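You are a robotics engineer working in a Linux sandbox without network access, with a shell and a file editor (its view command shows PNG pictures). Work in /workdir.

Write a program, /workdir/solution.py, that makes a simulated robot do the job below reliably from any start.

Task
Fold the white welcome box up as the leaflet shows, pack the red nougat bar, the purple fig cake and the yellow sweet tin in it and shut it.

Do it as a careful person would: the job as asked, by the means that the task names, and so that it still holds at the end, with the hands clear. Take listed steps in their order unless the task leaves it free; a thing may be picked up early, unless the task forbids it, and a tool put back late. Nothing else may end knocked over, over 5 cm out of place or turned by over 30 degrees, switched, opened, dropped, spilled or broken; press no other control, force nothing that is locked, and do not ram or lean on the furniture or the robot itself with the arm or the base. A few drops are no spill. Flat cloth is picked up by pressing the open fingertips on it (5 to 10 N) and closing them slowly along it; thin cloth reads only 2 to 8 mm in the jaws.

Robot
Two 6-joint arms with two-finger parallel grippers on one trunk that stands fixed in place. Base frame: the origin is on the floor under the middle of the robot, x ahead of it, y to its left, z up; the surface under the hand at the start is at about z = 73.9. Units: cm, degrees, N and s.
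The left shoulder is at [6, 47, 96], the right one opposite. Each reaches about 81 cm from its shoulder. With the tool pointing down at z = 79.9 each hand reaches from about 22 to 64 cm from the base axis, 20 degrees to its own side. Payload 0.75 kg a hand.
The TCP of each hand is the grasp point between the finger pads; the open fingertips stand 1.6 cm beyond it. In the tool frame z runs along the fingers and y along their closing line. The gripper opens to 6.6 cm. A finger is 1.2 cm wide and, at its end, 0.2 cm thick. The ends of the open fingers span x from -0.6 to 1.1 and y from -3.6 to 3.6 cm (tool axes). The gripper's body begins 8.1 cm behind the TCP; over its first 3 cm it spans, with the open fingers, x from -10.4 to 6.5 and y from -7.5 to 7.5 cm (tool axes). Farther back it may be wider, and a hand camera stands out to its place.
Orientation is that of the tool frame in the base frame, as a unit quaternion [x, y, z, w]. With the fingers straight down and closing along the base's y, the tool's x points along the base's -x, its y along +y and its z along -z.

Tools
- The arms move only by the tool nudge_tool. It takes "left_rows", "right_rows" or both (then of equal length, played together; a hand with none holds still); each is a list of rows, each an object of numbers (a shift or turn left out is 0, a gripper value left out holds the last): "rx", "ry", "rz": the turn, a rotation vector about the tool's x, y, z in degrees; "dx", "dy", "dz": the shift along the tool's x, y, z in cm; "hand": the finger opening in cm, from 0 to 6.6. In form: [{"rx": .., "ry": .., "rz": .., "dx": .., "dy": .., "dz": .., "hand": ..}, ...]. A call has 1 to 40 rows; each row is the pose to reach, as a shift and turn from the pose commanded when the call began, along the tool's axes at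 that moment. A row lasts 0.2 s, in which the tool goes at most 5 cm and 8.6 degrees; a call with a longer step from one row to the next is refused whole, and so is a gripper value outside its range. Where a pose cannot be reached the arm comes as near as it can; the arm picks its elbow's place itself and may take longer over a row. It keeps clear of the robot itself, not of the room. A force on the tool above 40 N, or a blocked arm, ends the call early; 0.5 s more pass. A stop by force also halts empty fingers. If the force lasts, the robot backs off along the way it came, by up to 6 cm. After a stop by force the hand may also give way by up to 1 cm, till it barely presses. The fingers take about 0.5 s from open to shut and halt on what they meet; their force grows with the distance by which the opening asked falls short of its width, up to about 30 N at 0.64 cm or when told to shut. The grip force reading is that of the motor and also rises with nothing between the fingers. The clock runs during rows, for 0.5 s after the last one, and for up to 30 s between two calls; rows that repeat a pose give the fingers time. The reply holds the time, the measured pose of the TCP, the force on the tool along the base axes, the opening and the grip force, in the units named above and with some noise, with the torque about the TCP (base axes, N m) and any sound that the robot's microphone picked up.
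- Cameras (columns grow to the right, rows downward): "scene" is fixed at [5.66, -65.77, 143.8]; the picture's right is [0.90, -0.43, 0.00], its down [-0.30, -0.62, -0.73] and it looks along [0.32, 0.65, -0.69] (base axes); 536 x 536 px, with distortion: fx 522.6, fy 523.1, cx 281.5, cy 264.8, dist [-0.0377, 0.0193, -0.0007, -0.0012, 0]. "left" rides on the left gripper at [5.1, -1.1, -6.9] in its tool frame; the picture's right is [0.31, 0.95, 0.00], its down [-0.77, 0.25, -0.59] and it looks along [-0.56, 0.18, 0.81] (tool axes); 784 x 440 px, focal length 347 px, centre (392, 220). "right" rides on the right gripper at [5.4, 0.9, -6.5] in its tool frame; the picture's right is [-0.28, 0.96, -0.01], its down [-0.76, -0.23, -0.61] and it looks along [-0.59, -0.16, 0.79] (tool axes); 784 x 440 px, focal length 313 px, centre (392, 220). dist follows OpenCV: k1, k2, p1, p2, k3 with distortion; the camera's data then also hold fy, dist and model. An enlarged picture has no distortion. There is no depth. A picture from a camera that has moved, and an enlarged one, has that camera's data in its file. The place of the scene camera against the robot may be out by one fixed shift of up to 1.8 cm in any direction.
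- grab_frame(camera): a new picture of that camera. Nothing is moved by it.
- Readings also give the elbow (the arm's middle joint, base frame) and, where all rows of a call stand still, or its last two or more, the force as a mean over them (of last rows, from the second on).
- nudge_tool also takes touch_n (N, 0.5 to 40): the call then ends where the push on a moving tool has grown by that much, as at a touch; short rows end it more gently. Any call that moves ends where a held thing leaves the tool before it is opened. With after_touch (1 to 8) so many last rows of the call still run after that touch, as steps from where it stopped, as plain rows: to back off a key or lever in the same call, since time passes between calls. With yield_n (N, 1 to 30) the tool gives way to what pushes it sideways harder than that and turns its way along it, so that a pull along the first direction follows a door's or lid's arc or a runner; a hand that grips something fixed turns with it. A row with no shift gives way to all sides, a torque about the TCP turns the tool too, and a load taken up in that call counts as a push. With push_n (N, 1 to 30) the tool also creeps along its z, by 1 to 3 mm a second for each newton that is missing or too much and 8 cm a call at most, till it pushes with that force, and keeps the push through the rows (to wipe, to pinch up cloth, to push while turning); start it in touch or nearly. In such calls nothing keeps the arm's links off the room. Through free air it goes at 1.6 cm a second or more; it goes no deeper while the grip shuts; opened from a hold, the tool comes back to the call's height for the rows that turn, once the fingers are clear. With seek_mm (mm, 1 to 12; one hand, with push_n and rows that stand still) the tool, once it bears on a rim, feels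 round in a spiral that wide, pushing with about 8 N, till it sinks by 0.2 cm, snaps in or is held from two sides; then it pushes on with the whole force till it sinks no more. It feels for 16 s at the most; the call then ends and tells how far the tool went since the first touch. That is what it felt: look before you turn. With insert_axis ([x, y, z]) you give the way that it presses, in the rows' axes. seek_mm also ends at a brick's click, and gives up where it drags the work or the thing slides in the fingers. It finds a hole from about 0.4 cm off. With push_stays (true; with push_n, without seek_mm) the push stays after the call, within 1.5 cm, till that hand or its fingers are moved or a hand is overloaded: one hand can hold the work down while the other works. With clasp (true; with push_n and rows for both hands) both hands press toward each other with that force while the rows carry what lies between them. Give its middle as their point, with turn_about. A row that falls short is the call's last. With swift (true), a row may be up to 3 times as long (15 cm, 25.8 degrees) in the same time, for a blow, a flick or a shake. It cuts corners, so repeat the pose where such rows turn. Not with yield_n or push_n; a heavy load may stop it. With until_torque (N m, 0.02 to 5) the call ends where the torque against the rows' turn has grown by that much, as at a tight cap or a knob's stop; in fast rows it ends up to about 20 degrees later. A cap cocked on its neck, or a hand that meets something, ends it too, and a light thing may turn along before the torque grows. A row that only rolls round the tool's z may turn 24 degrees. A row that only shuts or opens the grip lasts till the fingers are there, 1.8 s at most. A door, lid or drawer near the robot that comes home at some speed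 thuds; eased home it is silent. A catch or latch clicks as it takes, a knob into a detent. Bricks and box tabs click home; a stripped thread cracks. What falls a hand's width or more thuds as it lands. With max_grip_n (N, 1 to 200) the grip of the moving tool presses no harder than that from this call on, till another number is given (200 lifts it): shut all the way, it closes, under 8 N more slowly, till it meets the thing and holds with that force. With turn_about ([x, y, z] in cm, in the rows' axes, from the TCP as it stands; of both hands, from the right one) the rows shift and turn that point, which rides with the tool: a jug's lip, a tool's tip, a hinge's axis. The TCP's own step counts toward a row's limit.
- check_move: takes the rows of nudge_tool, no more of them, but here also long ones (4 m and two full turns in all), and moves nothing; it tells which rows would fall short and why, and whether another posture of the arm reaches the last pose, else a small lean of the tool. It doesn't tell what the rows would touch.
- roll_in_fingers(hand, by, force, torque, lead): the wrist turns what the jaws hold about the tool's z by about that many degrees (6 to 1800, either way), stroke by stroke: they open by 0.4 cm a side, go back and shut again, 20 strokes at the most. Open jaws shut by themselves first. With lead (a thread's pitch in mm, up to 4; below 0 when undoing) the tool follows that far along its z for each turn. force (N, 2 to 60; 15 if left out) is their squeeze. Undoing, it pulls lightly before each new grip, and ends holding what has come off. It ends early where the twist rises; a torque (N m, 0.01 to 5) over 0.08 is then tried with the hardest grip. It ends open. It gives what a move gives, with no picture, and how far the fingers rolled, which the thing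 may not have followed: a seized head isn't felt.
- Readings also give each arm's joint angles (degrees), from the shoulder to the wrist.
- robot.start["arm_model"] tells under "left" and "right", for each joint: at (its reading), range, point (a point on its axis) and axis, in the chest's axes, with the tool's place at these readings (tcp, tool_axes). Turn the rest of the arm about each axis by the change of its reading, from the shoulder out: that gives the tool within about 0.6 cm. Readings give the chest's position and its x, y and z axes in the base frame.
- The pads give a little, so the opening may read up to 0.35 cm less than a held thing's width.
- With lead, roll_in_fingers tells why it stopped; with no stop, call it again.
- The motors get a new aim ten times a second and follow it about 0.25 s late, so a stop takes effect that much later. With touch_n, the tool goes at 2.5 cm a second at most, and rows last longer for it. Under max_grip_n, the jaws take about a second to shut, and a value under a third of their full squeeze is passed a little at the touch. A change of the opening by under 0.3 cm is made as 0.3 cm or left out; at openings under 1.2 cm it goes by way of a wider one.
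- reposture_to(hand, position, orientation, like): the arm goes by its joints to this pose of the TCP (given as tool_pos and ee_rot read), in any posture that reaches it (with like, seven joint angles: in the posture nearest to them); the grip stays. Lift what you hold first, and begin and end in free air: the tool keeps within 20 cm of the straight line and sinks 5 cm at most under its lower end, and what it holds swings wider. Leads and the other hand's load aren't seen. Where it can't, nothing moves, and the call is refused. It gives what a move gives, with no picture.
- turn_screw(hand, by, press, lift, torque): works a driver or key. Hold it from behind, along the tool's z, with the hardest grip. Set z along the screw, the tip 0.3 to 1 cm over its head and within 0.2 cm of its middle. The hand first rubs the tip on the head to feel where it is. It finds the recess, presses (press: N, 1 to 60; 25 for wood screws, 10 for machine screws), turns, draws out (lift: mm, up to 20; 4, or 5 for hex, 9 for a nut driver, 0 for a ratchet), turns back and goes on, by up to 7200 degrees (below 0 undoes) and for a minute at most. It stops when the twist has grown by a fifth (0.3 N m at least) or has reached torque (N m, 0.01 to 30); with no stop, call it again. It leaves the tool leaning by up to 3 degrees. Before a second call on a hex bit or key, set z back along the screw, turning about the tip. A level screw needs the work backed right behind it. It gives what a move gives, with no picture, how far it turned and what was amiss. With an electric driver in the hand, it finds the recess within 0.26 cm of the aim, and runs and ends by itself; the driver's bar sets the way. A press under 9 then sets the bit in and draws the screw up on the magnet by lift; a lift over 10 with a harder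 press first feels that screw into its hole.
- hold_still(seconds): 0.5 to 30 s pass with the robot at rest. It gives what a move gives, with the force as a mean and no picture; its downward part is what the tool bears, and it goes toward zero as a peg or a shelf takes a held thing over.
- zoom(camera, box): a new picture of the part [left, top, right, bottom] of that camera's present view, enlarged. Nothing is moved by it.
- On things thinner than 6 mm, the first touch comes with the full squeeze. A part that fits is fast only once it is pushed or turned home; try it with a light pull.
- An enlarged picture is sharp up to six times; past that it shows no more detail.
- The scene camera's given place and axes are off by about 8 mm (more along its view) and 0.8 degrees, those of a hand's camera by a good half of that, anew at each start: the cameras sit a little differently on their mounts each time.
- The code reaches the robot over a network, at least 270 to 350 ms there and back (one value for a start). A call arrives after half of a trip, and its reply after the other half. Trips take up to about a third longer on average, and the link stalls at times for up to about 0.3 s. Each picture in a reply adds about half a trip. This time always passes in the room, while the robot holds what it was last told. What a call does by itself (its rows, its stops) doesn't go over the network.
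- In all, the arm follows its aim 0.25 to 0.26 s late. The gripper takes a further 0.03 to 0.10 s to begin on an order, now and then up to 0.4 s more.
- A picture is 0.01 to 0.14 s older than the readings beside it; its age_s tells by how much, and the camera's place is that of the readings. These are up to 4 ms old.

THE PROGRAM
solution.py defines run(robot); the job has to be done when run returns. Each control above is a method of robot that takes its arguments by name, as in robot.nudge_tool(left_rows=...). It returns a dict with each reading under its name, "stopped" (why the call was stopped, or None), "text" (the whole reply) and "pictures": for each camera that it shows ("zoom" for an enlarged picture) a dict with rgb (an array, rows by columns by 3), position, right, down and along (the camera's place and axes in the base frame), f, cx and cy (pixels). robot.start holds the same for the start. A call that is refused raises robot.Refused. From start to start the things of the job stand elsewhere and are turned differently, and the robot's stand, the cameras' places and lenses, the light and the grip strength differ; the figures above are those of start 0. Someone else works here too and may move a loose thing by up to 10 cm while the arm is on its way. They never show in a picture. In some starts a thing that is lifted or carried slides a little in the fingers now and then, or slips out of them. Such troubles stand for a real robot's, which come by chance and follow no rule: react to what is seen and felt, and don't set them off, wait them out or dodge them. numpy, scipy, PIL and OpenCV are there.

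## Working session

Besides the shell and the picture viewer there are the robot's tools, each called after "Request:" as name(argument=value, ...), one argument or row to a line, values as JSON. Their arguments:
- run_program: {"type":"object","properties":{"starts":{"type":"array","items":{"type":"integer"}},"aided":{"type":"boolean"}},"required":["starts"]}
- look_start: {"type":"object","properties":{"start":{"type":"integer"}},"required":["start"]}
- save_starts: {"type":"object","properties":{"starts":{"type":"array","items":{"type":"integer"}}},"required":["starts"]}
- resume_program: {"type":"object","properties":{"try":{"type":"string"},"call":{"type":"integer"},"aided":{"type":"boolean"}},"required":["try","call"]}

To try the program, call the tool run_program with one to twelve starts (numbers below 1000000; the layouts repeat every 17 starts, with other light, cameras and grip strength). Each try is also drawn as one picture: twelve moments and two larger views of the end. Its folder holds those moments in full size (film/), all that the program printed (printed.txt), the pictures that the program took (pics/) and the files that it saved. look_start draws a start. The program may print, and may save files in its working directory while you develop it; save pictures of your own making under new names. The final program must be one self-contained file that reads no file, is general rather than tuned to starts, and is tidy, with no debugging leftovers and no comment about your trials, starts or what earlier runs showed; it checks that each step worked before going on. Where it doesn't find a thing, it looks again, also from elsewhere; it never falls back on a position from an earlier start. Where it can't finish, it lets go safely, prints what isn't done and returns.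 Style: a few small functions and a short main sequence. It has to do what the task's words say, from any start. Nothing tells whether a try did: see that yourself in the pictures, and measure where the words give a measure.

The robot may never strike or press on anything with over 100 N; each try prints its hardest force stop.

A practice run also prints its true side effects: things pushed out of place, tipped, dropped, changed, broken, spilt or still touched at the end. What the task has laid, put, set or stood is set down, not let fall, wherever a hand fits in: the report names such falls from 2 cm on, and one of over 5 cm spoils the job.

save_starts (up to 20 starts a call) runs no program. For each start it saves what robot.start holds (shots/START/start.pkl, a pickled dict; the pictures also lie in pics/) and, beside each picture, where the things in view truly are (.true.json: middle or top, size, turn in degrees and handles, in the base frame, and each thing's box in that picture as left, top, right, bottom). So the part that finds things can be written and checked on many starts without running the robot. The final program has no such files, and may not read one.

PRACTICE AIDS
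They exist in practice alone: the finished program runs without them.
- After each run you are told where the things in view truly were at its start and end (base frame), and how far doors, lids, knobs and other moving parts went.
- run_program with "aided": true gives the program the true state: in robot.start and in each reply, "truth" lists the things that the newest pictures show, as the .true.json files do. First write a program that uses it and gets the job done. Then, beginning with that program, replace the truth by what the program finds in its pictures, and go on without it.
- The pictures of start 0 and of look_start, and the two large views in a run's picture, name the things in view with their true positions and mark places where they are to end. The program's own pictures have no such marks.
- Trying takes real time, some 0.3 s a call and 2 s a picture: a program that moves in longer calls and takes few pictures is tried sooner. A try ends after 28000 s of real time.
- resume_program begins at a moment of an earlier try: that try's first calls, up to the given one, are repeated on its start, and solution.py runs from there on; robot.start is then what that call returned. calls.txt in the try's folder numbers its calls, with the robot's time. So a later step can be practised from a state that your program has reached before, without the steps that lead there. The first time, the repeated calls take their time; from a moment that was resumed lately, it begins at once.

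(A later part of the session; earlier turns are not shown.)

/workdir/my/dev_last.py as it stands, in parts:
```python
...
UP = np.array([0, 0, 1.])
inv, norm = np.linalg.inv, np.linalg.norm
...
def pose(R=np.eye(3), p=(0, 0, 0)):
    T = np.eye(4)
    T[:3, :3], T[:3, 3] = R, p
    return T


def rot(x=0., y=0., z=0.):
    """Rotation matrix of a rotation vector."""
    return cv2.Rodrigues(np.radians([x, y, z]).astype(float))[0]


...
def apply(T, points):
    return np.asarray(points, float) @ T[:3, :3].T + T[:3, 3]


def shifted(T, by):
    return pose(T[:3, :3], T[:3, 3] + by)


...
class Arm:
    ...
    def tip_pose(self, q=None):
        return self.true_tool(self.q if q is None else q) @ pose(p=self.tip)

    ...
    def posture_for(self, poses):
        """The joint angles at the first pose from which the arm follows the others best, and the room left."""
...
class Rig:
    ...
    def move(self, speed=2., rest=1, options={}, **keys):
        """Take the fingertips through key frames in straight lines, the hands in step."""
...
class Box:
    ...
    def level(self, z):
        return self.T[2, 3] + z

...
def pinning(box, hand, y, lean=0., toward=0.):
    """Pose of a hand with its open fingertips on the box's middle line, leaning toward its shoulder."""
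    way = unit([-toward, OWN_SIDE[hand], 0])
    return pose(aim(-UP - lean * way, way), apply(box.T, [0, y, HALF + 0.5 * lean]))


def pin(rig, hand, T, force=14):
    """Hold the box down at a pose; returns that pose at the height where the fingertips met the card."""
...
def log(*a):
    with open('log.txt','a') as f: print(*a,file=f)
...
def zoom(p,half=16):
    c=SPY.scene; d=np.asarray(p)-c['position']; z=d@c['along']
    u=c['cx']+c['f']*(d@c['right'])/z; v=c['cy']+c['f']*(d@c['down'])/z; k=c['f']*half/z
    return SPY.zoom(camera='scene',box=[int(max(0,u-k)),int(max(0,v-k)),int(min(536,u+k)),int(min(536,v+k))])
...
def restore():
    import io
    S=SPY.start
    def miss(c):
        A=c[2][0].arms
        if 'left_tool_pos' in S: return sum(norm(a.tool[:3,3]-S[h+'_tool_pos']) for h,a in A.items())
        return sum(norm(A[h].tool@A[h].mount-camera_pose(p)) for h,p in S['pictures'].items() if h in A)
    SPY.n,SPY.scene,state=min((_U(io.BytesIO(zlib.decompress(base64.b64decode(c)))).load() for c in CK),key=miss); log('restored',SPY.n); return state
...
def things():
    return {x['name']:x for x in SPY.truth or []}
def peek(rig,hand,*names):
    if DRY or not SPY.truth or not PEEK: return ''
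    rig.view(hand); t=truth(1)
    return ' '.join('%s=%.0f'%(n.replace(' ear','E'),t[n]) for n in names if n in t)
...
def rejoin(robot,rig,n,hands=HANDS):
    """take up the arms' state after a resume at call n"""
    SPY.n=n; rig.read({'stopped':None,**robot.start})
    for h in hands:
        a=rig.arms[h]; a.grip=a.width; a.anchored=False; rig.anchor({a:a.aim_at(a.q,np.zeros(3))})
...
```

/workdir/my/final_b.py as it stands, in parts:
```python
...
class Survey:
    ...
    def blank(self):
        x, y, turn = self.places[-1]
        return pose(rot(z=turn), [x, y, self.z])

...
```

```bash
cd /workdir
cat my/eh.py; echo ------; cat my/e1.py; echo ------; cat my/build.py; echo -----; cat my/st.sh; echo ----; cat my/dev.py
```

```text
def skip(rig,robot,n):
    """the next n moves have been made already"""
    real=Rig.send; left=[n]
    def send(rig,rows,options={}):
        for h in rows:
            a=rig.arms[h]; a.q=a.goal; a.command,a.grip=rows[h][-1]; a.anchored=True
        left[0]-=1
        if not left[0]:
            Rig.send=real; rig.read({'stopped':None,**robot.start})
    Rig.send=send
def state(rig,box,tag):
    a=rig.arms['right']; T=inv(box.T)@a.tip_pose(); p=peek(rig,'right','side+','back ear+','back'); b=things().get('white welcome box',{})
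    log(tag,p,b.get('centre'),b.get('tilt'),'tips',apply(T,[0,a.width/2,0]),apply(T,[0,-a.width/2,0]),a.width,rig.reply['right_contact_force'])
def rolled(robot):
    rig,box=restore(); rig.arms['left'].anchored=True
    skip(rig,robot,3)
    name,along,length,facing,press,pull='side+',-10.6,5,-1,16,.2
    arm, C, R = rig.arms['right'], box.crease(name, along), aim([0, 0, -1], [0, facing, 0])
    reach, top, back, least = length, 52, .9, 0
    def key(tilt, grip, force, z=HALF):
        return pinch(C, R, tilt, back, grip or back + reach - 0.3 * (tilt / 50) ** 2, grip or least, force, z, pull)
    wide = min(back + reach + 0.7, OPEN)
    rig.travel('right', [key(tilt, wide, 0, 1).T for tilt in (0, top / 2, top)], wide, box.level(8))
    rig.move(speed=0.3, right=[key(-1.5, wide, force) for force in (0, 5, press)])
    rig.move(rest=0,right=[key(tilt, 0, press) for tilt in [-1.5] * 7 + [*np.linspace(0, top, 9)[1:]]])
    return rig,box,arm,key,top,C,R
------
def skip(rig,robot,n):
    """the next n moves have been made already"""
    real=Rig.send; left=[n]
    def send(rig,rows,options={}):
        for h in rows:
            a=rig.arms[h]; a.q=a.goal; a.command,a.grip=rows[h][-1]; a.anchored=True
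        left[0]-=1
        if not left[0]:
            Rig.send=real; rig.read({'stopped':None,**robot.start})
    Rig.send=send
def state(rig,box,tag):
    a=rig.arms['right']; T=inv(box.T)@a.tip_pose(); p=peek(rig,'right','side+','back ear+','back'); b=things().get('white welcome box',{})
    log(tag,p,b.get('centre'),b.get('tilt'),'tips',apply(T,[0,a.width/2,0]),apply(T,[0,-a.width/2,0]),a.width,rig.reply['right_contact_force'])
def rolled(robot):
    rig,box=restore(); rig.arms['left'].anchored=True
    skip(rig,robot,3)
    name,along,length,facing,press,pull='side+',-10.6,5,-1,16,.2
    arm, C, R = rig.arms['right'], box.crease(name, along), aim([0, 0, -1], [0, facing, 0])
    reach, top, back, least = length, 52, .9, 0
    def key(tilt, grip, force, z=HALF):
        return pinch(C, R, tilt, back, grip or back + reach - 0.3 * (tilt / 50) ** 2, grip or least, force, z, pull)
    wide = min(back + reach + 0.7, OPEN)
    rig.travel('right', [key(tilt, wide, 0, 1).T for tilt in (0, top / 2, top)], wide, box.level(8))
    rig.move(speed=0.3, right=[key(-1.5, wide, force) for force in (0, 5, press)])
    rig.move(rest=0,right=[key(tilt, 0, press) for tilt in [-1.5] * 7 + [*np.linspace(0, top, 9)[1:]]])
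    return rig,box,arm,key,top,C,R
def main(robot):
    rig,box,arm,key,top,C,R=rolled(robot)
    robot.hold_still(seconds=4); rig.move(right=key(top,0,16)); state(rig,box,'crept')
    arm.grip = arm.width
    rig.move(speed=1, rest=0, options={'max_grip_n': 200}, right=[key(top,w,9) for w in np.linspace(arm.width,OPEN,7)[1:]])
    state(rig,box,'open')
    robot.zoom(camera='right',box=[400,100,540,240])
    rig.move(speed=1, rest=0, right=[key(top,OPEN,0),key(top,OPEN,0,1.3)])
    state(rig,box,'lift')
    for t in (44,36,28,20,12,4):
        rig.move(speed=1, rest=0, right=[key(t,OPEN,0,1.3)])
        state(rig,box,'unroll %d'%t)
    rig.move(speed=1, rest=0, right=[key(4,OPEN,0,3)])
    state(rig,box,'up')
    for back in (2,):
        look(rig,box,['right'],angles('side+',0,48),angles('back ear+',0,48),aside=5)
        C=box.crease('side+',-10.6)
        k=lambda tilt,f,z=HALF: pinch(C,R,tilt,back,OPEN,OPEN,f,z)
        rig.travel('right',[k(0,0,4).T,k(26,0,3).T,k(top,0,1).T],OPEN,box.level(8))
        rig.move(speed=1,right=[shifted(k(top,0,2).T,-1.5*C[:3,0]),shifted(k(top,0,.6).T,-.7*C[:3,0])])
        rig.move(speed=.3,rest=8,right=[k(top,0,.3),k(top,5),k(top,14)])
        rig.move(speed=1, rest=0, right=[k(top,0),k(top,0,1.3)])
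        for t in (44,36,28,20,12):
            rig.move(speed=1, rest=0, right=[k(t,0,1.5)])
            state(rig,box,'unroll %d'%t)
------
"""build.py EXP.py [CHECKPOINT.pkl]: development build.  build.py final: the tidy program."""
import sys,glob,base64,zlib
src=''.join(open(f).read() for f in sorted(glob.glob('/workdir/src/*.py')))
if sys.argv[1]=='final':
    src=''.join(l for l in src.splitlines(True) if not l.rstrip().endswith('# DEV')).rstrip()+'\n'
else:
    src=src.replace('def run(robot)','def real_run(robot)')+open('/workdir/my/dev.py').read()+open(sys.argv[1]).read()
    if len(sys.argv)>2: src+='\nCK=%r\n'%[base64.b64encode(zlib.compress(open(f,'rb').read())) for f in sys.argv[2:]]
compile(src,'solution.py','exec')
open('/workdir/solution.py','w').write(src)
-----
#!/bin/bash
# st.sh FIRST LAST [RUNDIR..] : dev build running stages FIRST..LAST (resume from one of the RUNDIRs' checkpoints)
cd /workdir; printf "def main(robot):\n    stages(robot,$1,$2)\n$EXTRA\n" > my/es.py; k=$(($1-1)); shift 2; cks=
for d in "$@"; do cks="$cks runs/$d/ck_$k.pkl"; echo $d $(grep "CHECKPOINT $k" runs/$d/log.txt); done
python3 my/build.py my/es.py $cks
----
# ---- development harness
import sys, pickle, base64, time, zlib, traceback
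np.set_printoptions(precision=2,suppress=True,linewidth=220)
TRUE_NAMES={'front wall':'front','wall top':'top','inner wall':'inner','back wall':'back','lid':'lid','lid flap':'flap','left side':'side+','right side':'side-','left front ear':'front ear+','right front ear':'front ear-','left back ear':'back ear+','right back ear':'back ear-','left lid wing':'wing+','right lid wing':'wing-'}
def log(*a):
    with open('log.txt','a') as f: print(*a,file=f)
class Spy:
    def __init__(s,robot,n=0): s._r=robot; s.n=n; s.start=robot.start; s.Refused=robot.Refused; s.truth=robot.start.get('truth'); s.scene=robot.start.get('pictures',{}).get('scene'); s.t=0
    def __getattr__(s,k):
        def f(**kw):
            r=getattr(s._r,k)(**kw); s.n+=1; s.truth=r.get('truth',s.truth); s.t=r.get('time',s.t)
            for x in r.get('truth') or []:
                if x['name'] in ('tennis ball','blue trinket dish','box leaflet'):
                    c,n=THINGS.get(x['name'],(x['centre'],0))
                    if norm(np.subtract(c,x['centre']))>.25: log('   !! MOVED',x['name'],n,c,s.n,x['centre'])
                    THINGS[x['name']]=x['centre'],s.n
            if k=='nudge_tool':
                fr=sys._getframe(1); names=[]
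                while fr:
                    if fr.f_code.co_name not in ('play','send','move','stroke','repeat'): names.append('%s:%d'%(fr.f_code.co_name,fr.f_lineno-fr.f_code.co_firstlineno))
                    fr=fr.f_back
                with open('forces.txt','a') as o: print(s.n,'<'.join(names[:2]),*r['left_contact_force'],*r['right_contact_force'],file=o)
            for l in r['text'].split('\n'):
                if any(w in l for w in ('sound','heard','click','thud','stopped')): log('   !!',s.n,l[:200])
            return r
        return f
def truth(quiet=False):
    if not SPY.truth: return {}
    t={x['name'][18:]:x for x in SPY.truth if x['name'].startswith('white')}; b=t.get('',{})
    f={TRUE_NAMES[n]:x['now'] for n,x in t.items() if n in TRUE_NAMES}
    if not quiet: log('   TRUTH #%d %.0fs'%(SPY.n,SPY.t),b.get('centre'),wrap(b.get('yaw',180)-180),b.get('tilt'),' '.join('%s=%.0f'%(n.replace(' ear','E'),f[n]) for n in NAMES if abs(f.get(n,0))>0.9))
    return f
def show(rig,B=np.eye(4),hands=HANDS):
    for h in hands:
        a=rig.arms[h]; T=inv(B)@a.tip_pose(); log('  ',h[0],'tip',T[:3,3],'err',(T-inv(B)@a.tip_pose(a.goal))[:3,3],'F',rig.reply[h+'_contact_force'],'w',a.width,'q',np.round(a.q).astype(int))
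def zoom(p,half=16):
    c=SPY.scene; d=np.asarray(p)-c['position']; z=d@c['along']
    u=c['cx']+c['f']*(d@c['right'])/z; v=c['cy']+c['f']*(d@c['down'])/z; k=c['f']*half/z
    return SPY.zoom(camera='scene',box=[int(max(0,u-k)),int(max(0,v-k)),int(min(536,u+k)),int(min(536,v+k))])
class _P(pickle.Pickler):
    def persistent_id(s,o):
        if o is SPY: return 'SPY'
        if isinstance(o,type) and globals().get(o.__name__) is o and o.__module__==Rig.__module__: return o.__name__
class _U(pickle.Unpickler):
    def persistent_load(s,k): return globals()[k]
def checkpoint(name,state):
    with open(f'ck_{name}.pkl','wb') as f: _P(f).dump((SPY.n,{k:v for k,v in SPY.scene.items() if k!='rgb'},state))
    log('CHECKPOINT',name,'call',SPY.n,'time',SPY.t)
def restore():
    import io
    S=SPY.start
    def miss(c):
        A=c[2][0].arms
        if 'left_tool_pos' in S: return sum(norm(a.tool[:3,3]-S[h+'_tool_pos']) for h,a in A.items())
        return sum(norm(A[h].tool@A[h].mount-camera_pose(p)) for h,p in S['pictures'].items() if h in A)
    SPY.n,SPY.scene,state=min((_U(io.BytesIO(zlib.decompress(base64.b64decode(c)))).load() for c in CK),key=miss); log('restored',SPY.n); return state
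def run(robot):
    global SPY
    SPY=Spy(robot)
    try: main(SPY)
    except Exception: log(traceback.format_exc()[-900:])
def keep(hand,picture,T):
    with open('views.txt','a') as f: print(SPY.n,hand,picture['f'],*picture['position'],*T[:3].ravel(),file=f)
DRY=False; PEEK=True; THINGS={}
def things():
    return {x['name']:x for x in SPY.truth or []}
def peek(rig,hand,*names):
    if DRY or not SPY.truth or not PEEK: return ''
    rig.view(hand); t=truth(1)
    return ' '.join('%s=%.0f'%(n.replace(' ear','E'),t[n]) for n in names if n in t)
def seen(box,share,loose):
    t=truth(1); b=things().get('white welcome box'); f=sys._getframe(1).f_locals
    if not f['far']:
        with open('tracks.pkl','ab') as o: pickle.dump((SPY.n,len(f['views']),f['before'],f['groups'],t,b),o)
    log('  see #%d %.2f'%(SPY.n,share),box.T[:2,3],'%.1f'%rotvec(box.T)[2],'err %s'%np.round(box.T[:2,3]-b['centre'][:2],1) if b else '',
        ' '.join('%s=%.0f%s'%(n.replace(' ear','E'),box.folds[n],'/%.0f'%t[n] if n in t and abs(t[n]-box.folds[n])>2 else '') for n in box.folds if n in loose or abs(t.get(n,box.folds[n])-box.folds[n])>6))
def residuals(sv):
    for h,arm in sv.rig.arms.items():
        r=[]
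        for a,q,place,camera,_ in sv.views:
            if a is arm and place==len(sv.places)-1:
                A=sv.blank@camera@inv(arm.mount)@pose(p=arm.tip); B=arm.tip_pose(q); r.append([*(A-B)[:3,3],norm(rotvec(inv(A)@B))])
        if r: log('resid',h,len(r),np.sqrt(np.mean(np.square(r),0)),arm.errors[:6])
def stages(robot,first,last):
    if first==0: rig=Rig(robot); box=get_ready(rig); checkpoint(0,(rig,box)); first=1
    else: rig,box=restore()
    for i in range(first,last+1):
        STEPS[i-1][1](rig,box); checkpoint(i,(rig,box))
def servo(a):
    if not DRY:
        with open('servo.txt','a') as f: print(SPY.n,int(a.name=='right'),*np.round(np.r_[a.goal,a.q-a.goal,a.direction,(a.tip_pose()-a.target)[:3,3]],3),file=f)
def rejoin(robot,rig,n,hands=HANDS):
    """take up the arms' state after a resume at call n"""
    SPY.n=n; rig.read({'stopped':None,**robot.start})
    for h in hands:
        a=rig.arms[h]; a.grip=a.width; a.anchored=False; rig.anchor({a:a.aim_at(a.q,np.zeros(3))})
def st(rig,box,tag='',names=('front','top','inner','side+','side-','front ear+','front ear-','back ear+','back ear-'),hand='left'):
    if DRY: return
    o=[]
    for h,a in rig.arms.items(): o+=[h[0],(inv(box.T)@(a.tip_pose()-a.target))[:3,3],np.round(rig.reply[h+'_contact_force']).astype(int),a.width]
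    p=peek(rig,hand,*names); b=things().get('white welcome box',{})
    log(tag,p,b.get('centre'),wrap(b.get('yaw',180)-180),*o)
```

```bash
cd /workdir && ls runs/088_start322/pics | tail -12; cat my/mont.py; python3 my/mont.py my/m.png 2 700 runs/088_start322/pics/215_right.png runs/088_start322/film/11_543s.png
```

```text
240_right.json
240_right.png
251_right.json
251_right.png
258_right.json
258_right.png
260_right.json
260_right.png
262_right.json
262_right.png
264_right.json
264_right.png
import sys
from PIL import Image, ImageDraw
out=sys.argv[1]; cols=int(sys.argv[2]); w=int(sys.argv[3]); fs=sys.argv[4:]
ims=[Image.open(f).convert('RGB') for f in fs]
ims=[i.resize((w,int(i.size[1]*w/i.size[0])),Image.LANCZOS) for i in ims]
h=max(i.size[1] for i in ims)
rows=(len(ims)+cols-1)//cols
W=Image.new('RGB',(w*cols,h*rows))
for j,i in enumerate(ims):
    d=ImageDraw.Draw(i); d.text((3,3),fs[j].split('/')[-1],fill=(255,0,0))
    W.paste(i,(w*(j%cols),h*(j//cols)))
W.save(out)Traceback (most recent call last):
  File "/workdir/my/mont.py", line 4, in <module>
    ims=[Image.open(f).convert('RGB') for f in fs]
         ~~~~~~~~~~^^^
    fp = builtins.open(filename, "rb")
FileNotFoundError: [Errno 2] No such file or directory: 'runs/088_start322/pics/215_right.png'
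```

```bash
cd /workdir && python3 my/mont.py my/m.png 2 700 runs/088_start322/pics/251_right.png runs/088_start322/pics/258_right.png runs/088_start322/pics/262_right.png runs/088_start322/film/11_543s.png
```

```text
(no output)
```

View /workdir/my/m.png

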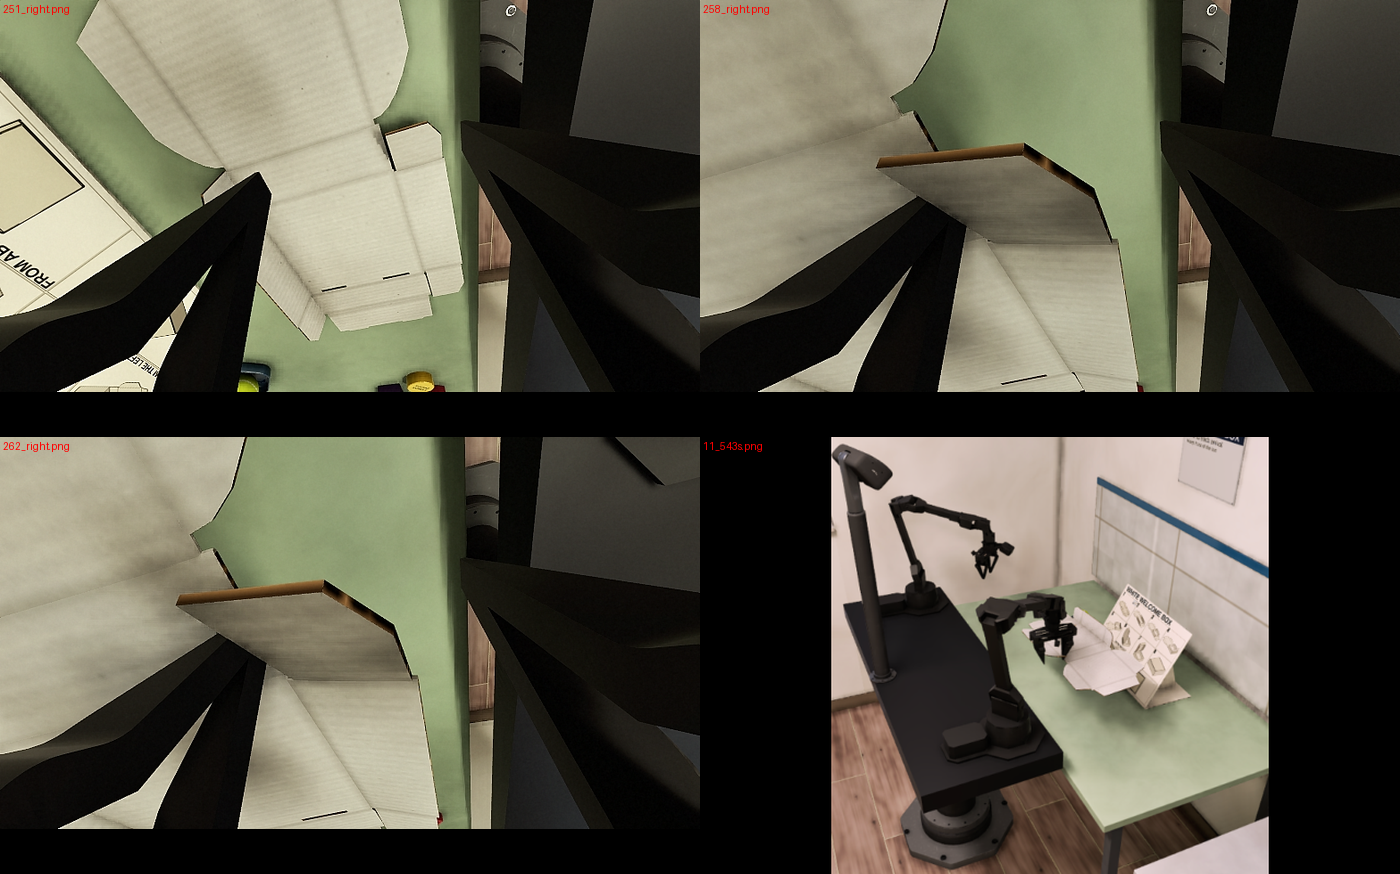

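```bash
cd /workdir && cp src/f_fold.py my/f_fold_088.py && cp my/src_b/f_fold.py src/f_fold.py && grep -n "class Box" -A45 src/c_box.py | head -80; sed -n 100,110p runs/088_start322/log.txt | cut -c1-160; sed -n 225,252p runs/088_start324/calls.txt | tr '\n' ';'; sed -n 122,129p runs/088_start324/log.txt | cut -c1-150
```

```text
95:class Box:
96-    """Where the box is believed to be and how far its creases are folded."""
97-
98-    def __init__(self, T):
99-        self.T, self.folds = T, dict.fromkeys(NAMES[1:], 0.)
100-
101-    def level(self, z):
102-        return self.T[2, 3] + z
103-
104-    def panel(self, name, folds={}):
105-        return self.T @ panel_frames({**self.folds, **folds})[NAMES.index(name)]
106-
107-    def crease(self, name, along, folds={}):
108-        """A frame on a panel's crease, x pointing along the panel as it lay flat."""
109-        parent, point, (x, y), _ = PANELS[name]
110-        return self.panel(parent, folds) @ pose(rot(z=atan2(x, -y)), [*(point + along * np.abs([x, y])), 0])
111-
112-
  see #187 0.91 [ 34.1  -15.22] 2.6 err [ 0.8 -0.5] 
over side+ 150  1.74 [1.9, -4.1, 15.8]
  see #193 0.86 [ 33.03 -15.41] 3.8 err [ 0.7 -0.6] side+=74 backE+=5
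~pin right 13.5 0.02 [2.3, 2.6, 14.4]
~drag ['right'] [ 37.5 -14. ]
  see #199 0.95 [ 37.17 -13.95] 2.5 err [ 0.8 -0.6] 
   !! 203 stopped in row 16 (right hand): the force on the tool passed its limit at 40 N (the readings are from after the stop); the commanded pose is now the m
prise back ear- [-0.05 -0.02 -0.01] w 5.66 6.7 
  see #209 0.97 [ 37.2  -13.55] 3.0 err [ 0.8 -0.4] side-=0 backE-=24
prise side- [-0.06  0.08  0.07] w 5.03 5.7 
  see #215 0.15 [ 36.33 -10.72] -3.9 err [-5.3 11.6] side-=36/17 backE-=3/19
225 536.9 s nudge_tool;226 537.2 s grab_frame;227 541.6 s nudge_tool;228 543.6 s nudge_tool;229 545.7 s nudge_tool;230 547.1 s nudge_tool;231 550.2 s nudge_tool;232 550.5 s grab_frame;233 555.1 s nudge_tool;234 557.5 s nudge_tool;235 559.7 s nudge_tool;236 563.8 s nudge_tool;237 568.5 s nudge_tool;238 572.3 s nudge_tool;239 574.2 s nudge_tool;240 574.5 s grab_frame;241 578.6 s nudge_tool;242 580.9 s nudge_tool;243 584.9 s nudge_tool;244 589.6 s nudge_tool;245 592.3 s nudge_tool;246 592.6 s grab_frame;247 596.8 s nudge_tool;248 599.0 s nudge_tool;249 603.2 s nudge_tool;250 604.0 s nudge_tool;251 605.0 s reposture_to;252 606.1 s reposture_to;~drag ['right'] [ 37.5 -14. ]
  see #232 0.97 [ 37.54 -13.77] -3.5 err [0.3 0.2] 
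prise back ear- [-0.01 -0.02 -0.06] w 5.62 4.2 
  see #240 0.98 [ 37.63 -13.29] -3.2 err [0.3 0.2] side-=-0 backE-=24
prise side- [-0.02  0.05  0.02] w 5.09 6.8 
  see #246 0.95 [ 38.01 -13.19] -3.7 err [0.3 0.2] side-=26 backE-=25
prise side- [0.01 0.07 0.  ] w 4.25 0.1 
   !! 250 stopped in row 1 (right hand): the force on the tool passed its limit at 40 N (the readings are from after the stop); the commanded pose is 
```

```bash
cd /workdir && sed -n 226,520p src/f_fold.py; cat src/h_main.py
```

```text
        else:
            prise(rig, box, ear, sign * 10.9, 5.66, sign, 14, 0.25 * sign)

    def stands():
        look(rig, box, ['right'], angles(side, 0, min(box.folds[side] + 48, 95)), angles(ear, -3, 48), aside=6 * sign - 1)
        return box.folds[side] > 73

    repeat(rig, stroke, stands, 14, 'a side does not stand up')


def fold_sides(rig, box):
    for sign in (1, -1):
        fold_side(rig, box, sign)


def tuck_ear(rig, box, hand, name):
    """Take an ear round its crease with one finger, the other behind the side, and nip the two together."""
    side = PANELS[name][0]
    C = box.crease(name, np.sign(PANELS[side][1][0]) * 11.4, {side: 86})

    def key(a, away=0):
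        middle, down = rot(y=-a / 2) @ UP, [-0.27, -np.sign(C[2, 1]), 0]
        reach = 3.2 * sin(a / 2) - 1.2 - 0.15 * cos(a / 2) - away
        return Key(C @ pose(aim(down, -middle), reach * middle), 6.4 * cos(a / 2) + 0.2)

    rig.travel(hand, [key(-15, 1).T] + [key(a).T for a in (0, 60, 120, 180)], OPEN, box.level(9))
    rig.move(speed=1, rest=3, **{hand: [key(a) for a in np.linspace(-15, 164, 12)]})
    log('tuck', name, peek(rig, hand, name), rig.arms[hand].width, rig.reply[hand + '_grip_force'])  # DEV
    rig.move(speed=1.5, **{hand: [key(a) for a in np.linspace(164, 60, 6)] + [shifted(key(60, 0.5).T, 4 * UP)]})


def fold_ear(rig, box, name, x, y):
    """One hand pins the blank while the other tucks an ear in."""
    hand, helper, at, lean = ('left', 'right', -17, 0.2) if 'front' in name else ('right', 'left', 13, 0.3)

    def stroke():
        place(rig, box, x, y)
        pin(rig, helper, pinning(box, helper, at, lean))
        tuck_ear(rig, box, hand, name)

    def tucked():
        look(rig, box, [helper, hand], angles(name, 0, 120))
        return box.folds[name] > 78

    repeat(rig, stroke, tucked, 4, 'an ear does not stay in')


def fold_ears(rig, box):
    for name, x, y in (('back ear-', 37, -13), ('front ear-', 37, -13), ('back ear+', 33.5, -9), ('front ear+', 33.5, -9)):
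        fold_ear(rig, box, name, x, y)


def on_inner_wall(box, front, over, x, force, backed=True):
    """Key frame of the left hand with one fingertip on the inner wall and, if backed, the other behind the front wall."""
    def panel(front):
        top = min(0.8 * over, 84)
        return inv(box.T) @ box.panel('inner', {'front': front, 'top': top, 'inner': over - top})

    point, tilt = [x, np.interp(over, [120, 160], [17.6, 19]), -0.2], min(35, 0.8 * (160 - over)) if backed else 45
    behind = np.interp(over, [65, 100], [11.5, 9])      # that finger stays clear until it is well below the wall's top
    width = backed * min((behind - apply(panel(90), point)[1]) / cos(tilt), OPEN)
    R = aim([0, -sin(tilt), -cos(tilt)], [-1, 0, 0])
    push = box.T[:3, :3] @ rot(x=min(front + over, 180)) @ UP
    return Key(box.T @ pose(R, apply(panel(front), point) + R[:, 1] * width / 2), width, force * push)


def raise_front(rig, box):
    """One hand lifts the box by a side; a finger of the other gets under the front wall, raises it and bends its top over."""
    C, R = box.crease('front', -5), rot(y=45) @ aim(-UP, [0, 1, 0])

    def under(a, radius=8.8):
        return C @ pose(R, rot(y=-a) @ [radius, 0, 0])

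    steps = [(a, 0, 2) for a in (35, 50, 65, 80, 90)] + [(90, a, 5) for a in range(15, 76, 15)] + [(90, 45, 0), (65, 35, 0), (35, 25, 0)]
    keys = [on_inner_wall(box, front, over, -5, force, False) for front, over, force in steps]
    rig.travel('left', [under(2.5, 13), under(3), keys[9].T], 0, box.level(9))
    hold = take_side(rig, box, 'right', -1, 0.25, 2)
    rig.move(speed=1, right=shifted(hold, 4.5 * UP))
    rig.move(speed=1, left=[under(3, 9.7), under(15, 9), under(25)], right=[shifted(hold, 4.5 * UP)] * 2 + [hold])
    rig.move(speed=1.2, left=keys, right=[Key(hold, push=key.push * [-1, -1, 0] - 5 * UP) for key in keys])
    leave_side(rig, box, 'right')


def hold_sides(rig, box):
    """Lay the right fingers across the back ears and draw them down and together, which sets both sides upright."""
    y = -2.6 - 2 * cos(box.folds['back ear+']) - 2 * cos(box.folds['back ear-'])
    closing = np.interp(min(box.folds['side+'], box.folds['side-']), [72, 79], [3.6, 2.6])
    keys = [Key(box.T @ pose(aim([0, cos(40), -sin(40)], UP), [0, y + t * (-2.1 - y), 4.4 - 1.2 * t]),
                OPEN - closing * t, -(3 + 15 * t) * UP) for t in np.linspace(0, 1, 10)]
    rig.travel('right', [shifted(keys[0].T, UP)], OPEN, box.level(9))
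    rig.move(speed=0.3, right=keys)
    return keys[::-2]


def straighten_back_ears(rig, box):
    start, end = (box.T @ pose(aim([0, 0.2, -1], UP), [0, y, 1.3]) for y in (-13, -8.6))
    rig.travel('right', [start, end], OPEN, box.level(7))
    rig.move(speed=1, right=[end, end, start])


def press_tabs(rig, box, x=-1, meanwhile=None):
    """Press on the top of the front wall with the right hand; the left keeps away unless it has something to do meanwhile."""
    T = box.T @ pose(aim([0.25, 0.1, -1], [-0.3, 1, 0]), [x, 8.1, 5.4])
    above, aside = shifted(T, UP), shifted(T, [0, -12, 2])
    if not meanwhile:
        withdraw(rig, box, 'left', 32)
    rig.travel('right', [aside, T], 0, box.level(7))
    rig.move(speed=0.3, rest=3, right=[Key(above, speed=2)] + [Key(T, push=-force * UP) for force in range(0, 29, 2)])
    st(rig, box, 'press')  # DEV
    if meanwhile:
        meanwhile()
        st(rig, box, 'let go')  # DEV
    rig.move(right=[Key(T, push=-12 * UP), T, above, aside])


def roll_front(rig, box):
    """Take the inner wall over the ears and down, squeeze the double wall shut and press its tabs into their slots."""
    def over(a):                                # the front wall must not bear on the ears while the inner one passes them
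        return np.interp(a, [45, 80, 125, 160], [88, 85, 85, 89]), a, 5, min(3, (180 - a) / 20)

    def astride(y, z, grip, tilt=0):
        return Key(box.T @ pose(aim([0, -sin(tilt), -cos(tilt)], [-1, 0, 0]), [5, y, z]), grip)

    def work_tabs_in():
        for _ in range(3):
            if rig.clicks == clicks:
                rig.move(left=[astride(8.3, 0.7, 1.4)] * 5 + [astride(8.3, 0.7, 0)] * 7)
                st(rig, box, 'work')  # DEV
        rig.move(rest=5, options={'max_grip_n': 200}, left=astride(8.2, 1, 3))

    hook, clicks = max(box.folds['top'] + box.folds['inner'], 29), rig.clicks
    if hook < 70:                               # the front wall is raised by its hook, else from behind
        steps = np.linspace([box.folds['front'] - 10, hook - 5, 5, 0], over(1.35 * hook), 5)
        keys = [on_inner_wall(box, *step) for step in [*steps, *map(over, np.linspace(1.35 * hook, 105, 8))]]
        keys.insert(0, Key(shifted(keys[0].T, [0, 2.5, 0]), keys[0].grip))
    else:
        keys = [astride(11, 4.7, OPEN, 35), astride(6, 5, OPEN, 35), on_inner_wall(box, 90, 105, 5, 0)]
    letting_go = hold_sides(rig, box)
    rig.travel('left', [key.T for key in keys[::3]] + [astride(8, 1, 0).T], keys[0].grip, box.level(12))
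    rig.move(speed=1, left=keys)
    st(rig, box, 'roll')  # DEV
    rig.move(right=letting_go)                  # the sides must give, for the inner wall to pass between them
    st(rig, box, 'roll')  # DEV
    rig.move(speed=1, left=[on_inner_wall(box, *over(a)) for a in range(110, 161, 5)])
    st(rig, box, 'rolled')  # DEV
    if rig.arms['left'].lag[2] > 1.2:
        raise Stopped('the inner wall is caught')
    for _ in range(6):                          # rocking the hand walks the tabs along the floor
        rig.move(rest=3, left=[astride(8.3, 0.7, 0, tilt) for tilt in (-3, -3, 1, 6, 11, 11, 5, 0)])
        st(rig, box, 'squeeze')  # DEV
        if rig.arms['left'].width < 1:
            break
    rig.move(options={'max_grip_n': 8}, left=astride(8.3, 0.7, 0))
    press_tabs(rig, box, -6, work_tabs_in)
    straighten_back_ears(rig, box)
    rig.move(left=astride(8.2, 8, 3))


ROLLED = dict.fromkeys(['front', 'top', 'inner', 'side+', 'side-', 'front ear+', 'front ear-'], 90)


def fold_front(rig, box):
    """Raise the front wall, roll the inner wall over the ears and press on it until its tabs have clicked."""
    clicks, flat = rig.clicks, {name: box.folds[name] for name in ROLLED}
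    sprung = [{**flat, 'front': front, 'top': 0.6 * hook, 'inner': 0.4 * hook}
              for front in range(0, 66, 4) for hook in (range(26, 111, 12) if front > 35 else [0])]

    def locked():
        look(rig, box, HANDS, sprung + [ROLLED], angles('back ear+', 60, 100), angles('back ear-', 60, 100))
        return box.folds['front'] > 80 and rig.clicks > clicks

    def stroke():
        if box.folds['top'] + box.folds['inner'] < 45:
            place(rig, box, 36, -11)
            raise_front(rig, box)
            look(rig, box, HANDS, sprung)
        if box.folds['front'] > 80:
            press_tabs(rig, box)
        elif box.folds['front'] > 35:
            place(rig, box, 36.5, -4)
            roll_front(rig, box)

    repeat(rig, stroke, locked, 7, 'the front wall does not lock')
    press_tabs(rig, box)
    box.folds.update(ROLLED)
    look(rig, box, HANDS)


def crease_lid_panel(rig, box, name, top, wanted):
    """Fold a wing or the flap in while the lid lies on the table and the left hand holds the box."""
    x, *crease = {'wing+': (32, -23, 4.43, -1), 'wing-': (40.5, -23, 4.43, 1), 'flap': (36, 0, 4.27, -1)}[name]

    def stroke():
        held = take_front(rig, box, x, -5)
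        rig.move(speed=1, left=[held(8), held(0)])      # off the table, the box settles in the grip
        look(rig, box, ['right'])
        if box.folds[name] < 29:
            prise(rig, box, name, *crease, held=held)
            look(rig, box, ['right'], angles(name, 0, 54))
        if box.folds[name] >= 29:
            overfold(rig, box, name, *crease, top, 45 if top < 150 else 33)
        leave_front(rig)

    def folded():
        look(rig, box, HANDS, angles(name, 0, min(0.62 * top, 99)))
        return box.folds[name] >= wanted

    repeat(rig, stroke, folded, 6, 'the wings and the flap are not all folded in')


def crease_lid(rig, box):
    for name, top, wanted in (('wing+', 140, 65), ('flap', 106, 42), ('wing-', 130, 65), ('wing-', 176, 90), ('wing+', 176, 90)):
        crease_lid_panel(rig, box, name, top, wanted)


def behind_lid(box, a, beyond=0.):
    """Key frame of the right hand with its fingertips on the outside of the lid, which has been turned by an angle."""
    back, along = min(0.72 * a, 90), np.interp(a, [70, 125], [13, 10.5]) + beyond
    point = apply(box.panel('lid', {'back': back, 'lid': a - back}), [0, -13.75 - along, -0.5])
    return Key(pose(box.T[:3, :3] @ aim([0, np.interp(a, [50, 100], [1, 1.6]), -1], UP), point), OPEN)


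RAISED = [{'back': back, 'lid': lid} for back in range(0, 52, 3) for lid in range(0, back + 4, 3)]
AJAR = [{'back': back, 'lid': lid} for back in range(48, 89, 5) for lid in range(20, back, 5)]


def raise_lid(rig, box):
    """Tip the box sideways so that the right hand gets under the lid, and bend the back wall and the lid up."""
    def stroke():
        take_front(rig, box, 37, -1)
        leave_front(rig)
        look(rig, box, HANDS)
        T, edge = take_side(rig, box, 'left', -1, 0.65, 0.9), box.T @ pose(p=[8.3, 0, 0])
        tipped = edge @ pose(rot(y=20)) @ inv(edge) @ T
        rig.travel('right', [behind_lid(box, 4, 8).T] + [behind_lid(box, a).T for a in (5, 60, 115)], OPEN, box.level(8))
        rig.move(speed=1, left=tipped)
        rig.move(speed=1, right=[behind_lid(box, 4, 2), behind_lid(box, 16)],
                 left=[tipped, Key(shifted(T, -0.4 * UP), 0, -15 * UP)])
        rig.move(right=[behind_lid(box, a) for a in range(25, 116, 15)])
        log('lid up', peek(rig, 'left', 'back', 'lid'))  # DEV
        rig.move(right=[behind_lid(box, a) for a in range(100, 24, -15)] + [behind_lid(box, 25, 12)])
        leave_side(rig, box, 'left')

    def raised():
        look(rig, box, HANDS, RAISED)
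        return box.folds['back'] + box.folds['lid'] > 27

    repeat(rig, stroke, raised, 3, 'the back wall and the lid are not raised')


def over_flap(box, lid, flap, down=0., inward=0.):
    """Key frame of the left hand with one fingertip on the lid and the other on its flap."""
    folds = {'back': 90, 'lid': lid, 'flap': flap}
    a, b = apply(box.panel('lid', folds), [0, -26.7, -HALF]), apply(box.panel('flap', folds), [0, -33.25, -HALF])
    x, y = box.T[:3, 0], box.T[:3, 1]
    return Key(pose(aim(np.cross(b - a, x), -x), (a + b) / 2), norm(b - a) - inward / 15, -down * UP - inward * y)


def tuck_flap(rig, box):
    """The right hand backs the box while the left bends the flap in behind the front wall and presses the lid down."""
    backing = box.T @ pose(aim([0, 0.85, -1], UP), [0, -9.4, 3.6])
    on_top = box.T @ pose(aim([0, 0.08, -1], [-1, 0, 0]), [0, 6.8, 5.5])
    steps = ((69, 60, 3, 0), (69, 75, 3, 2), (70, 90, 3, 3), (71, 107, 3, 3), (78, 107, 4, 3))
    rig.travel('left', [over_flap(box, *a).T for a in ((60, 45), (69, 45), (78, 105), (90, 40))], OPEN, box.level(15))
    rig.move(speed=0.4, left=over_flap(box, 69, 48, 3))
    rig.move(right=[shifted(rig.arms['right'].target, [0, -2, 1.5]), shifted(backing, [0, -2, 4]),
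                    shifted(backing, [0, -1.5, 0]), Key(backing, speed=0.5)])
    log('backed', peek(rig, 'left', 'back', 'lid', 'flap', 'wing+', 'wing-'))  # DEV
    rig.move(speed=0.6, left=[over_flap(box, *step) for step in steps],
             right=[Key(backing, push=0.7 * step[3] * box.T[:3, 1]) for step in steps])
    log('tucked', peek(rig, 'left', 'back', 'lid', 'flap', 'wing+', 'wing-'))  # DEV
    rig.move(speed=0.5, right=backing,
             left=[over_flap(box, 79, 80, 4), over_flap(box, 83, 45, 6), Key(on_top, 5.4, -8 * UP), Key(on_top, 5.4, -14 * UP)])
    log('pressed', peek(rig, 'left', 'back', 'lid', 'flap', 'wing+', 'wing-'))  # DEV
    rig.move(speed=0.5, left=[on_top, shifted(on_top, 4 * UP)], right=shifted(backing, [0, -2, 2]))


def shut_lid(rig, box):
    """Bring the lid over, which slides its wings in between the sides, and tuck its flap in."""
    def stroke():
        start = box.folds['back'] + box.folds['lid'] - 12
        keys = [behind_lid(box, a) for a in np.linspace(start, max(start, 130), 8)]
        if start < 110:
            take_side(rig, box, 'left', 3, 0.85, 2.9)
        rig.travel('right', [behind_lid(box, start, 8 * (start < 70)).T] + [key.T for key in keys], OPEN, box.level(8))
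        rig.move(right=keys)
        if start < 110:
            leave_side(rig, box, 'left', 12)
        rig.move(speed=1, right=[behind_lid(box, a) for a in (140, 150, 158)])
        log('leaning', peek(rig, 'left', 'back', 'lid', 'flap', 'wing+', 'wing-'), (rig.arms['right'].tip_pose() - rig.arms['right'].target)[:3, 3])  # DEV
        if rig.arms['right'].lag[2] > 1.5:
            raise Stopped('the lid is caught')
        tuck_flap(rig, box)

    def shut():
# ---------------------------------------------------------------- getting ready

class Survey:
    """Calibrates the arms on the flat blank and finds where that lies, from all views taken so far."""
    SPREAD = np.array([0.7, 0.6, 0.6, 2, 2, 3, 0.5, 0.5, 0.5, 0.4, 0.4, 1, 0.9, 0.9, 0.9])
    POSES = [(90, 30, 18), (135, 10, 14), (45, 10, 14), (180, 20, 14),              # camera's bearing, lean, height
             (225, 25, 10), (270, 0, 14), (270, 40, 9), (315, 30, 10), (0, 0, 16), (180, 35, 10), (90, 15, 10)]

    def __init__(self, rig):
        self.rig, self.z, self.places, self.views = rig, 74., [], []
        self.brightest = dict.fromkeys(HANDS, 0)

    @property
    def blank(self):
        x, y, turn = self.places[-1]
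        return pose(rot(z=turn), [x, y, self.z])

    def moved_to(self, T):
        self.places.append(np.array([*T[:2, 3], atan2(T[1, 0], T[0, 0])]))

    def add(self, arm, view):
        """Take a view in; if the blank does not show where it was, it is sought anywhere."""
        self.brightest[arm.name] = np.maximum(self.brightest[arm.name], view.rgb.mean(2))
        camera, information, share = camera_over_blank(view, self.blank) if self.places else (None, None, 0)
        if share < 0.6:
            camera, information, share = camera_over_blank(view, find_blank(view, self.z))
        if share < 0.6:
            log('~survey miss', arm.name, share)  # DEV
            return False
        slack = 7 if sum(v[0] is arm for v in self.views) < 2 else 2.5
        if not self.places or norm(apply(view.T @ inv(camera) - self.blank, [[0, 8, 0], [0, -8, 0]]), axis=1).max() > slack:
            log('new place', (view.T @ inv(camera))[:3, 3])  # DEV
            self.moved_to(view.T @ inv(camera))
        log('~survey', arm.name, round(share, 2), rotvec(inv(self.blank @ camera) @ view.T), (self.blank @ camera - view.T)[:3, 3])  # DEV
        noise = 2 * inv(information + 1e-3 * np.eye(6)) + np.diag([0.12] * 3 + [0.05] * 3) ** 2
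        self.views.append((arm, arm.q, len(self.places) - 1, camera, np.linalg.cholesky(inv(noise)).T))
        self.solve()
        return True

    def solve(self):
        def misfit(x):
            errors, places = dict(zip(HANDS, x[:30].reshape(2, 15))), x[31:].reshape(-1, 3)
            out = [x[:30] / np.tile(self.SPREAD, 2), [x[30] - 74], (places - self.places).ravel() / 20]
            for arm, q, place, camera, weight in self.views:
                blank = pose(rot(z=places[place, 2]), [*places[place, :2], x[30]])
                D = inv(blank @ camera) @ arm.true_tool(q, errors[arm.name]) @ arm.mount
                r = weight @ np.r_[rotvec(D), D[:3, 3]]
                out.append(r / (1 + r @ r / 30) ** 0.25)
            return np.concatenate(out)

        left, right = self.rig.arms.values()
        x = least_squares(misfit, np.r_[left.errors, right.errors, self.z, np.ravel(self.places)], method='lm', ftol=1e-4).x
        left.errors, right.errors, self.z, self.places = x[:15], x[15:30], x[30], list(x[31:].reshape(-1, 3))

    def tour(self, hand, wanted):
        """Look at the blank from several sides with one hand, find its fingertips and take it out of the way."""
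        arm, side, good = self.rig.arms[hand], OWN_SIDE[hand], 0
        for bearing, lean, height in self.POSES * 2:
            x, y, z = self.blank[:3, 3]
            toward = np.array([cos(bearing), side * sin(bearing), 0])
            R = aim(0.2 * toward + [0.1, -side * sin(lean) / cos(lean), -1], toward)
            along, eye = R @ arm.mount[:3, 2], R @ (arm.mount[:3, 3] - TIP)
            target = [np.clip(x, 33, 36), side * max(side * y + 2, -5), z]
            T = pose(R, (target - eye + 0.8 * along * (height + eye[2]) / along[2]) * [1, 1, 0] + (z + height) * UP)
            if arm.reaches(T):
                self.rig.travel(hand, [T], OPEN, z + 12)
                view = self.rig.view(hand)
                good += self.add(arm, view)
                tip = find_fingertips(view, self.brightest[hand], arm) if good >= wanted else None
                if tip is not None:
                    arm.tip = tip
                    return stand_by(self.rig, hand)
        raise Failed(f'the {hand} hand cannot be calibrated')


def stand_by(rig, hand):
    rig.travel(hand, [pose(aim(-UP, [-1, OWN_SIDE[hand], 0]), [32, 36 * OWN_SIDE[hand], 96])], OPEN, 90)


def get_ready(rig):
    """Find the blank, clear the table round it, slide it to the middle and calibrate both arms on it."""
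    survey = Survey(rig)
    stand_by(rig, 'left')
    lookouts = [((33, -20, 42), (38, -18)), ((30, -35, 36), (36, -28)), ((28, -12, 32), (34, -5))]
    if not any(survey.add(rig.arms['right'], view_from(rig, 'right', *lookout, survey.z)) for lookout in lookouts):
        raise Failed('the flat box cannot be found')
    for hand in ('right', 'left'):
        survey.tour(hand, 4)
    clear_table(rig, survey.z - HALF)
    stand_by(rig, 'left')
    box = Box(survey.blank)
    look(rig, box, ['right'])
    feel_card(rig, box, 'right')
    place(rig, box, 34, -10)
    survey.moved_to(box.T)
    for hand in ('right', 'left'):
        survey.tour(hand, 9)
    box.T = survey.blank
    residuals(survey)  # DEV
    feel_card(rig, box, 'left')
    stand_by(rig, 'left')
    feel_card(rig, box, 'right')
    return box


# ---------------------------------------------------------------- the job

STEPS = [('fold the sides up', fold_sides), ('fold the ears in', fold_ears), ('roll the front wall over', fold_front),
         ('fold the wings and the flap in', crease_lid), ('raise the back wall and the lid', raise_lid),
         ('pack the sweets', pack), ('shut the lid', shut_lid)]


def run(robot):
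    rig, to_do = Rig(robot), list(STEPS)
    try:
        box = get_ready(rig)
        while to_do:
            to_do[0][1](rig, box)
            to_do.pop(0)
    except (Failed, robot.Refused) as why:
        let_go(rig)
        print(f'Stopped, as {why}. Not done:', ', '.join(name for name, _ in to_do))
    else:
        print('The box is folded, packed and shut.')
```

```bash
cd /workdir && cat > my/e2.py <<'E'
def state(rig,box,tag):
    a=rig.arms['right']; T=inv(box.T)@a.tip_pose(); p=peek(rig,'right','side-','back ear-','back','front','lid'); b=things().get('white welcome box',{})
    log(tag,p,b.get('centre'),b.get('tilt'),'tips',apply(T,[0,a.width/2,0]),apply(T,[0,-a.width/2,0]),'lag',a.lag,rig.arms['left'].lag,rig.reply['right_contact_force'])
def main(robot):
    rig,box=restore(); rejoin(robot,rig,213)
    box.T=pose(rot(z=3),[37.2,-13.55,box.level(0)])
    state(rig,box,'hung')
    T=pinning(box,'left',6,0.7)
    log(rig.arms['left'].posture_for([shifted(T,9*UP),T]))
    pin(rig,'left',T,16)
    state(rig,box,'pinned'); zoom([36,-14,80],22)
    R=rig.arms['right'].target
    for z in (0.5,1,2,3,4,6):
        rig.move(speed=1,right=shifted(R,z*UP)); state(rig,box,'up %g'%z)
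    zoom([36,-14,80],22)
E
python3 my/build.py my/e2.py runs/088_start322/ck_0.pkl
```

```text
(no output)
```

Request:
resume_program(
  try="088_start322",
  call=213,
  aided=true,
)

```text
start 322: the program ran to its end; ended at 546 s after 21 calls; force stops 1, the hardest at 40 N; side effects: gift is still touched; picture: runs/089_start322/film.png
truly, at the start (base frame, cm): white welcome box middle [31.9, -10.8, 75.0], turned -179.0 degrees; red nougat bar middle [56.6, 4.9, 75.8], turned 102.0 degrees; white welcome box inside top [31.9, -11.0, 75.1], turned -179.0 degrees; purple fig cake middle [45.5, 15.8, 75.8], turned 77.0 degrees; yellow sweet tin middle [33.0, 29.1, 75.8], turned -43.0 degrees; white welcome box left side middle [42.6, -10.7, 75.0], turned to -0.0 degrees (shut 90.0, open 0.0); white welcome box front wall middle [31.8, 0.4, 75.0], turned to -0.0 degrees (shut 90.0, open 0.0); white welcome box back wall middle [32.1, -22.1, 75.0], turned to -0.0 degrees (shut 90.0, open 0.0); white welcome box wall top middle [31.7, 3.3, 75.0], turned to -0.0 degrees (shut 90.0, open 0.0); white welcome box left front ear middle [42.5, 0.5, 75.0], turned to -0.0 degrees (shut 90.0, open 0.0); white welcome box left back ear middle [42.8, -21.9, 75.0], turned to 0.0 degrees (shut 90.0, open 0.0); white welcome box right back ear middle [21.4, -22.2, 75.0], turned to 0.0 degrees (shut 90.0, open 0.0); white welcome box inner wall middle [31.7, 6.1, 75.0], turned to -0.0 degrees (shut 90.0, open 0.0); white welcome box lid middle [32.2, -32.8, 75.0], turned to 0.0 degrees (shut 90.0, open 0.0); white welcome box left lid wing middle [41.9, -33.0, 75.0], turned to 0.0 degrees (shut 90.0, open 0.0); white welcome box right lid wing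 middle [22.5, -33.2, 75.0], turned to 0.0 degrees (shut 90.0, open 0.0)
truly, at the end (base frame, cm): white welcome box middle [37.6, -13.0, 75.0], turned -179.0 degrees; red nougat bar middle [32.8, 38.9, 75.8], turned 60.0 degrees; white welcome box inside top [37.6, -13.1, 75.1], turned -179.0 degrees; purple fig cake middle [39.8, 34.7, 75.8], turned 90.0 degrees; yellow sweet tin middle [33.0, 29.1, 75.8], turned -43.0 degrees; white welcome box front wall middle [37.4, -1.7, 75.0], turned to 1.0 degrees (shut 90.0, open 0.0); white welcome box right back ear middle [27.7, -23.8, 77.3], turned to 34.1 degrees (shut 90.0, open 0.0); white welcome box wall top middle [37.3, 1.2, 75.1], turned to 0.7 degrees (shut 90.0, open 0.0); white welcome box right front ear middle [26.8, -1.9, 75.9], turned to 1.2 degrees (shut 90.0, open 0.0); white welcome box inner wall middle [37.3, 4.0, 75.2], turned to 0.5 degrees (shut 90.0, open 0.0); white welcome box right side middle [27.0, -13.1, 75.8], turned to 19.2 degrees (shut 90.0, open 0.0); white welcome box left front ear middle [46.3, -1.6, 77.4], turned to -0.1 degrees (shut 90.0, open 0.0); white welcome box left side middle [46.5, -12.8, 77.4], turned to 72.9 degrees (shut 90.0, open 0.0); white welcome box back wall middle [37.8, -24.2, 75.0], turned to 0.5 degrees (shut 90.0, open 0.0); white welcome box right lid wing middle [28.3, -35.4, 75.0], turned to 0.1 degrees (shut 90.0, open 0.0); white welcome box lid middle [37.9, -34.9, 75.0], turned to -0.6 degrees (shut 90.0, open 0.0)
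truly, parts that move: white welcome box left side turns from 90 (shut) to 0 (open) degrees: -0 at the start, -0.1 to 137.3 on the way, 72.9 at the end; white welcome box front wall turns from 90 (shut) to 0 (open) degrees: -0 at the start, -0 to 2.1 on the way, 1 at the end; white welcome box back wall turns from 90 (shut) to 0 (open) degrees: -0 at the start, -2.4 to 5 on the way, 0.5 at the end; white welcome box wall top turns from 90 (shut) to 0 (open) degrees: -0 at the start, -0 to 0.7 on the way, 0.7 at the end; white welcome box left front ear turns from 90 (shut) to 0 (open) degrees: -0 at the start, -5.2 to -0 on the way, -0.1 at the end; white welcome box left back ear turns from 90 (shut) to 0 (open) degrees: 0 at the start, -4.9 to 52.5 on the way, 5.8 at the end; white welcome box right back ear turns from 90 (shut) to 0 (open) degrees: 0 at the start, 0 to 66.1 on the way, 34.1 at the end; white welcome box inner wall turns from 90 (shut) to 0 (open) degrees: -0 at the start, -0.1 to 0.5 on the way, 0.5 at the end
```

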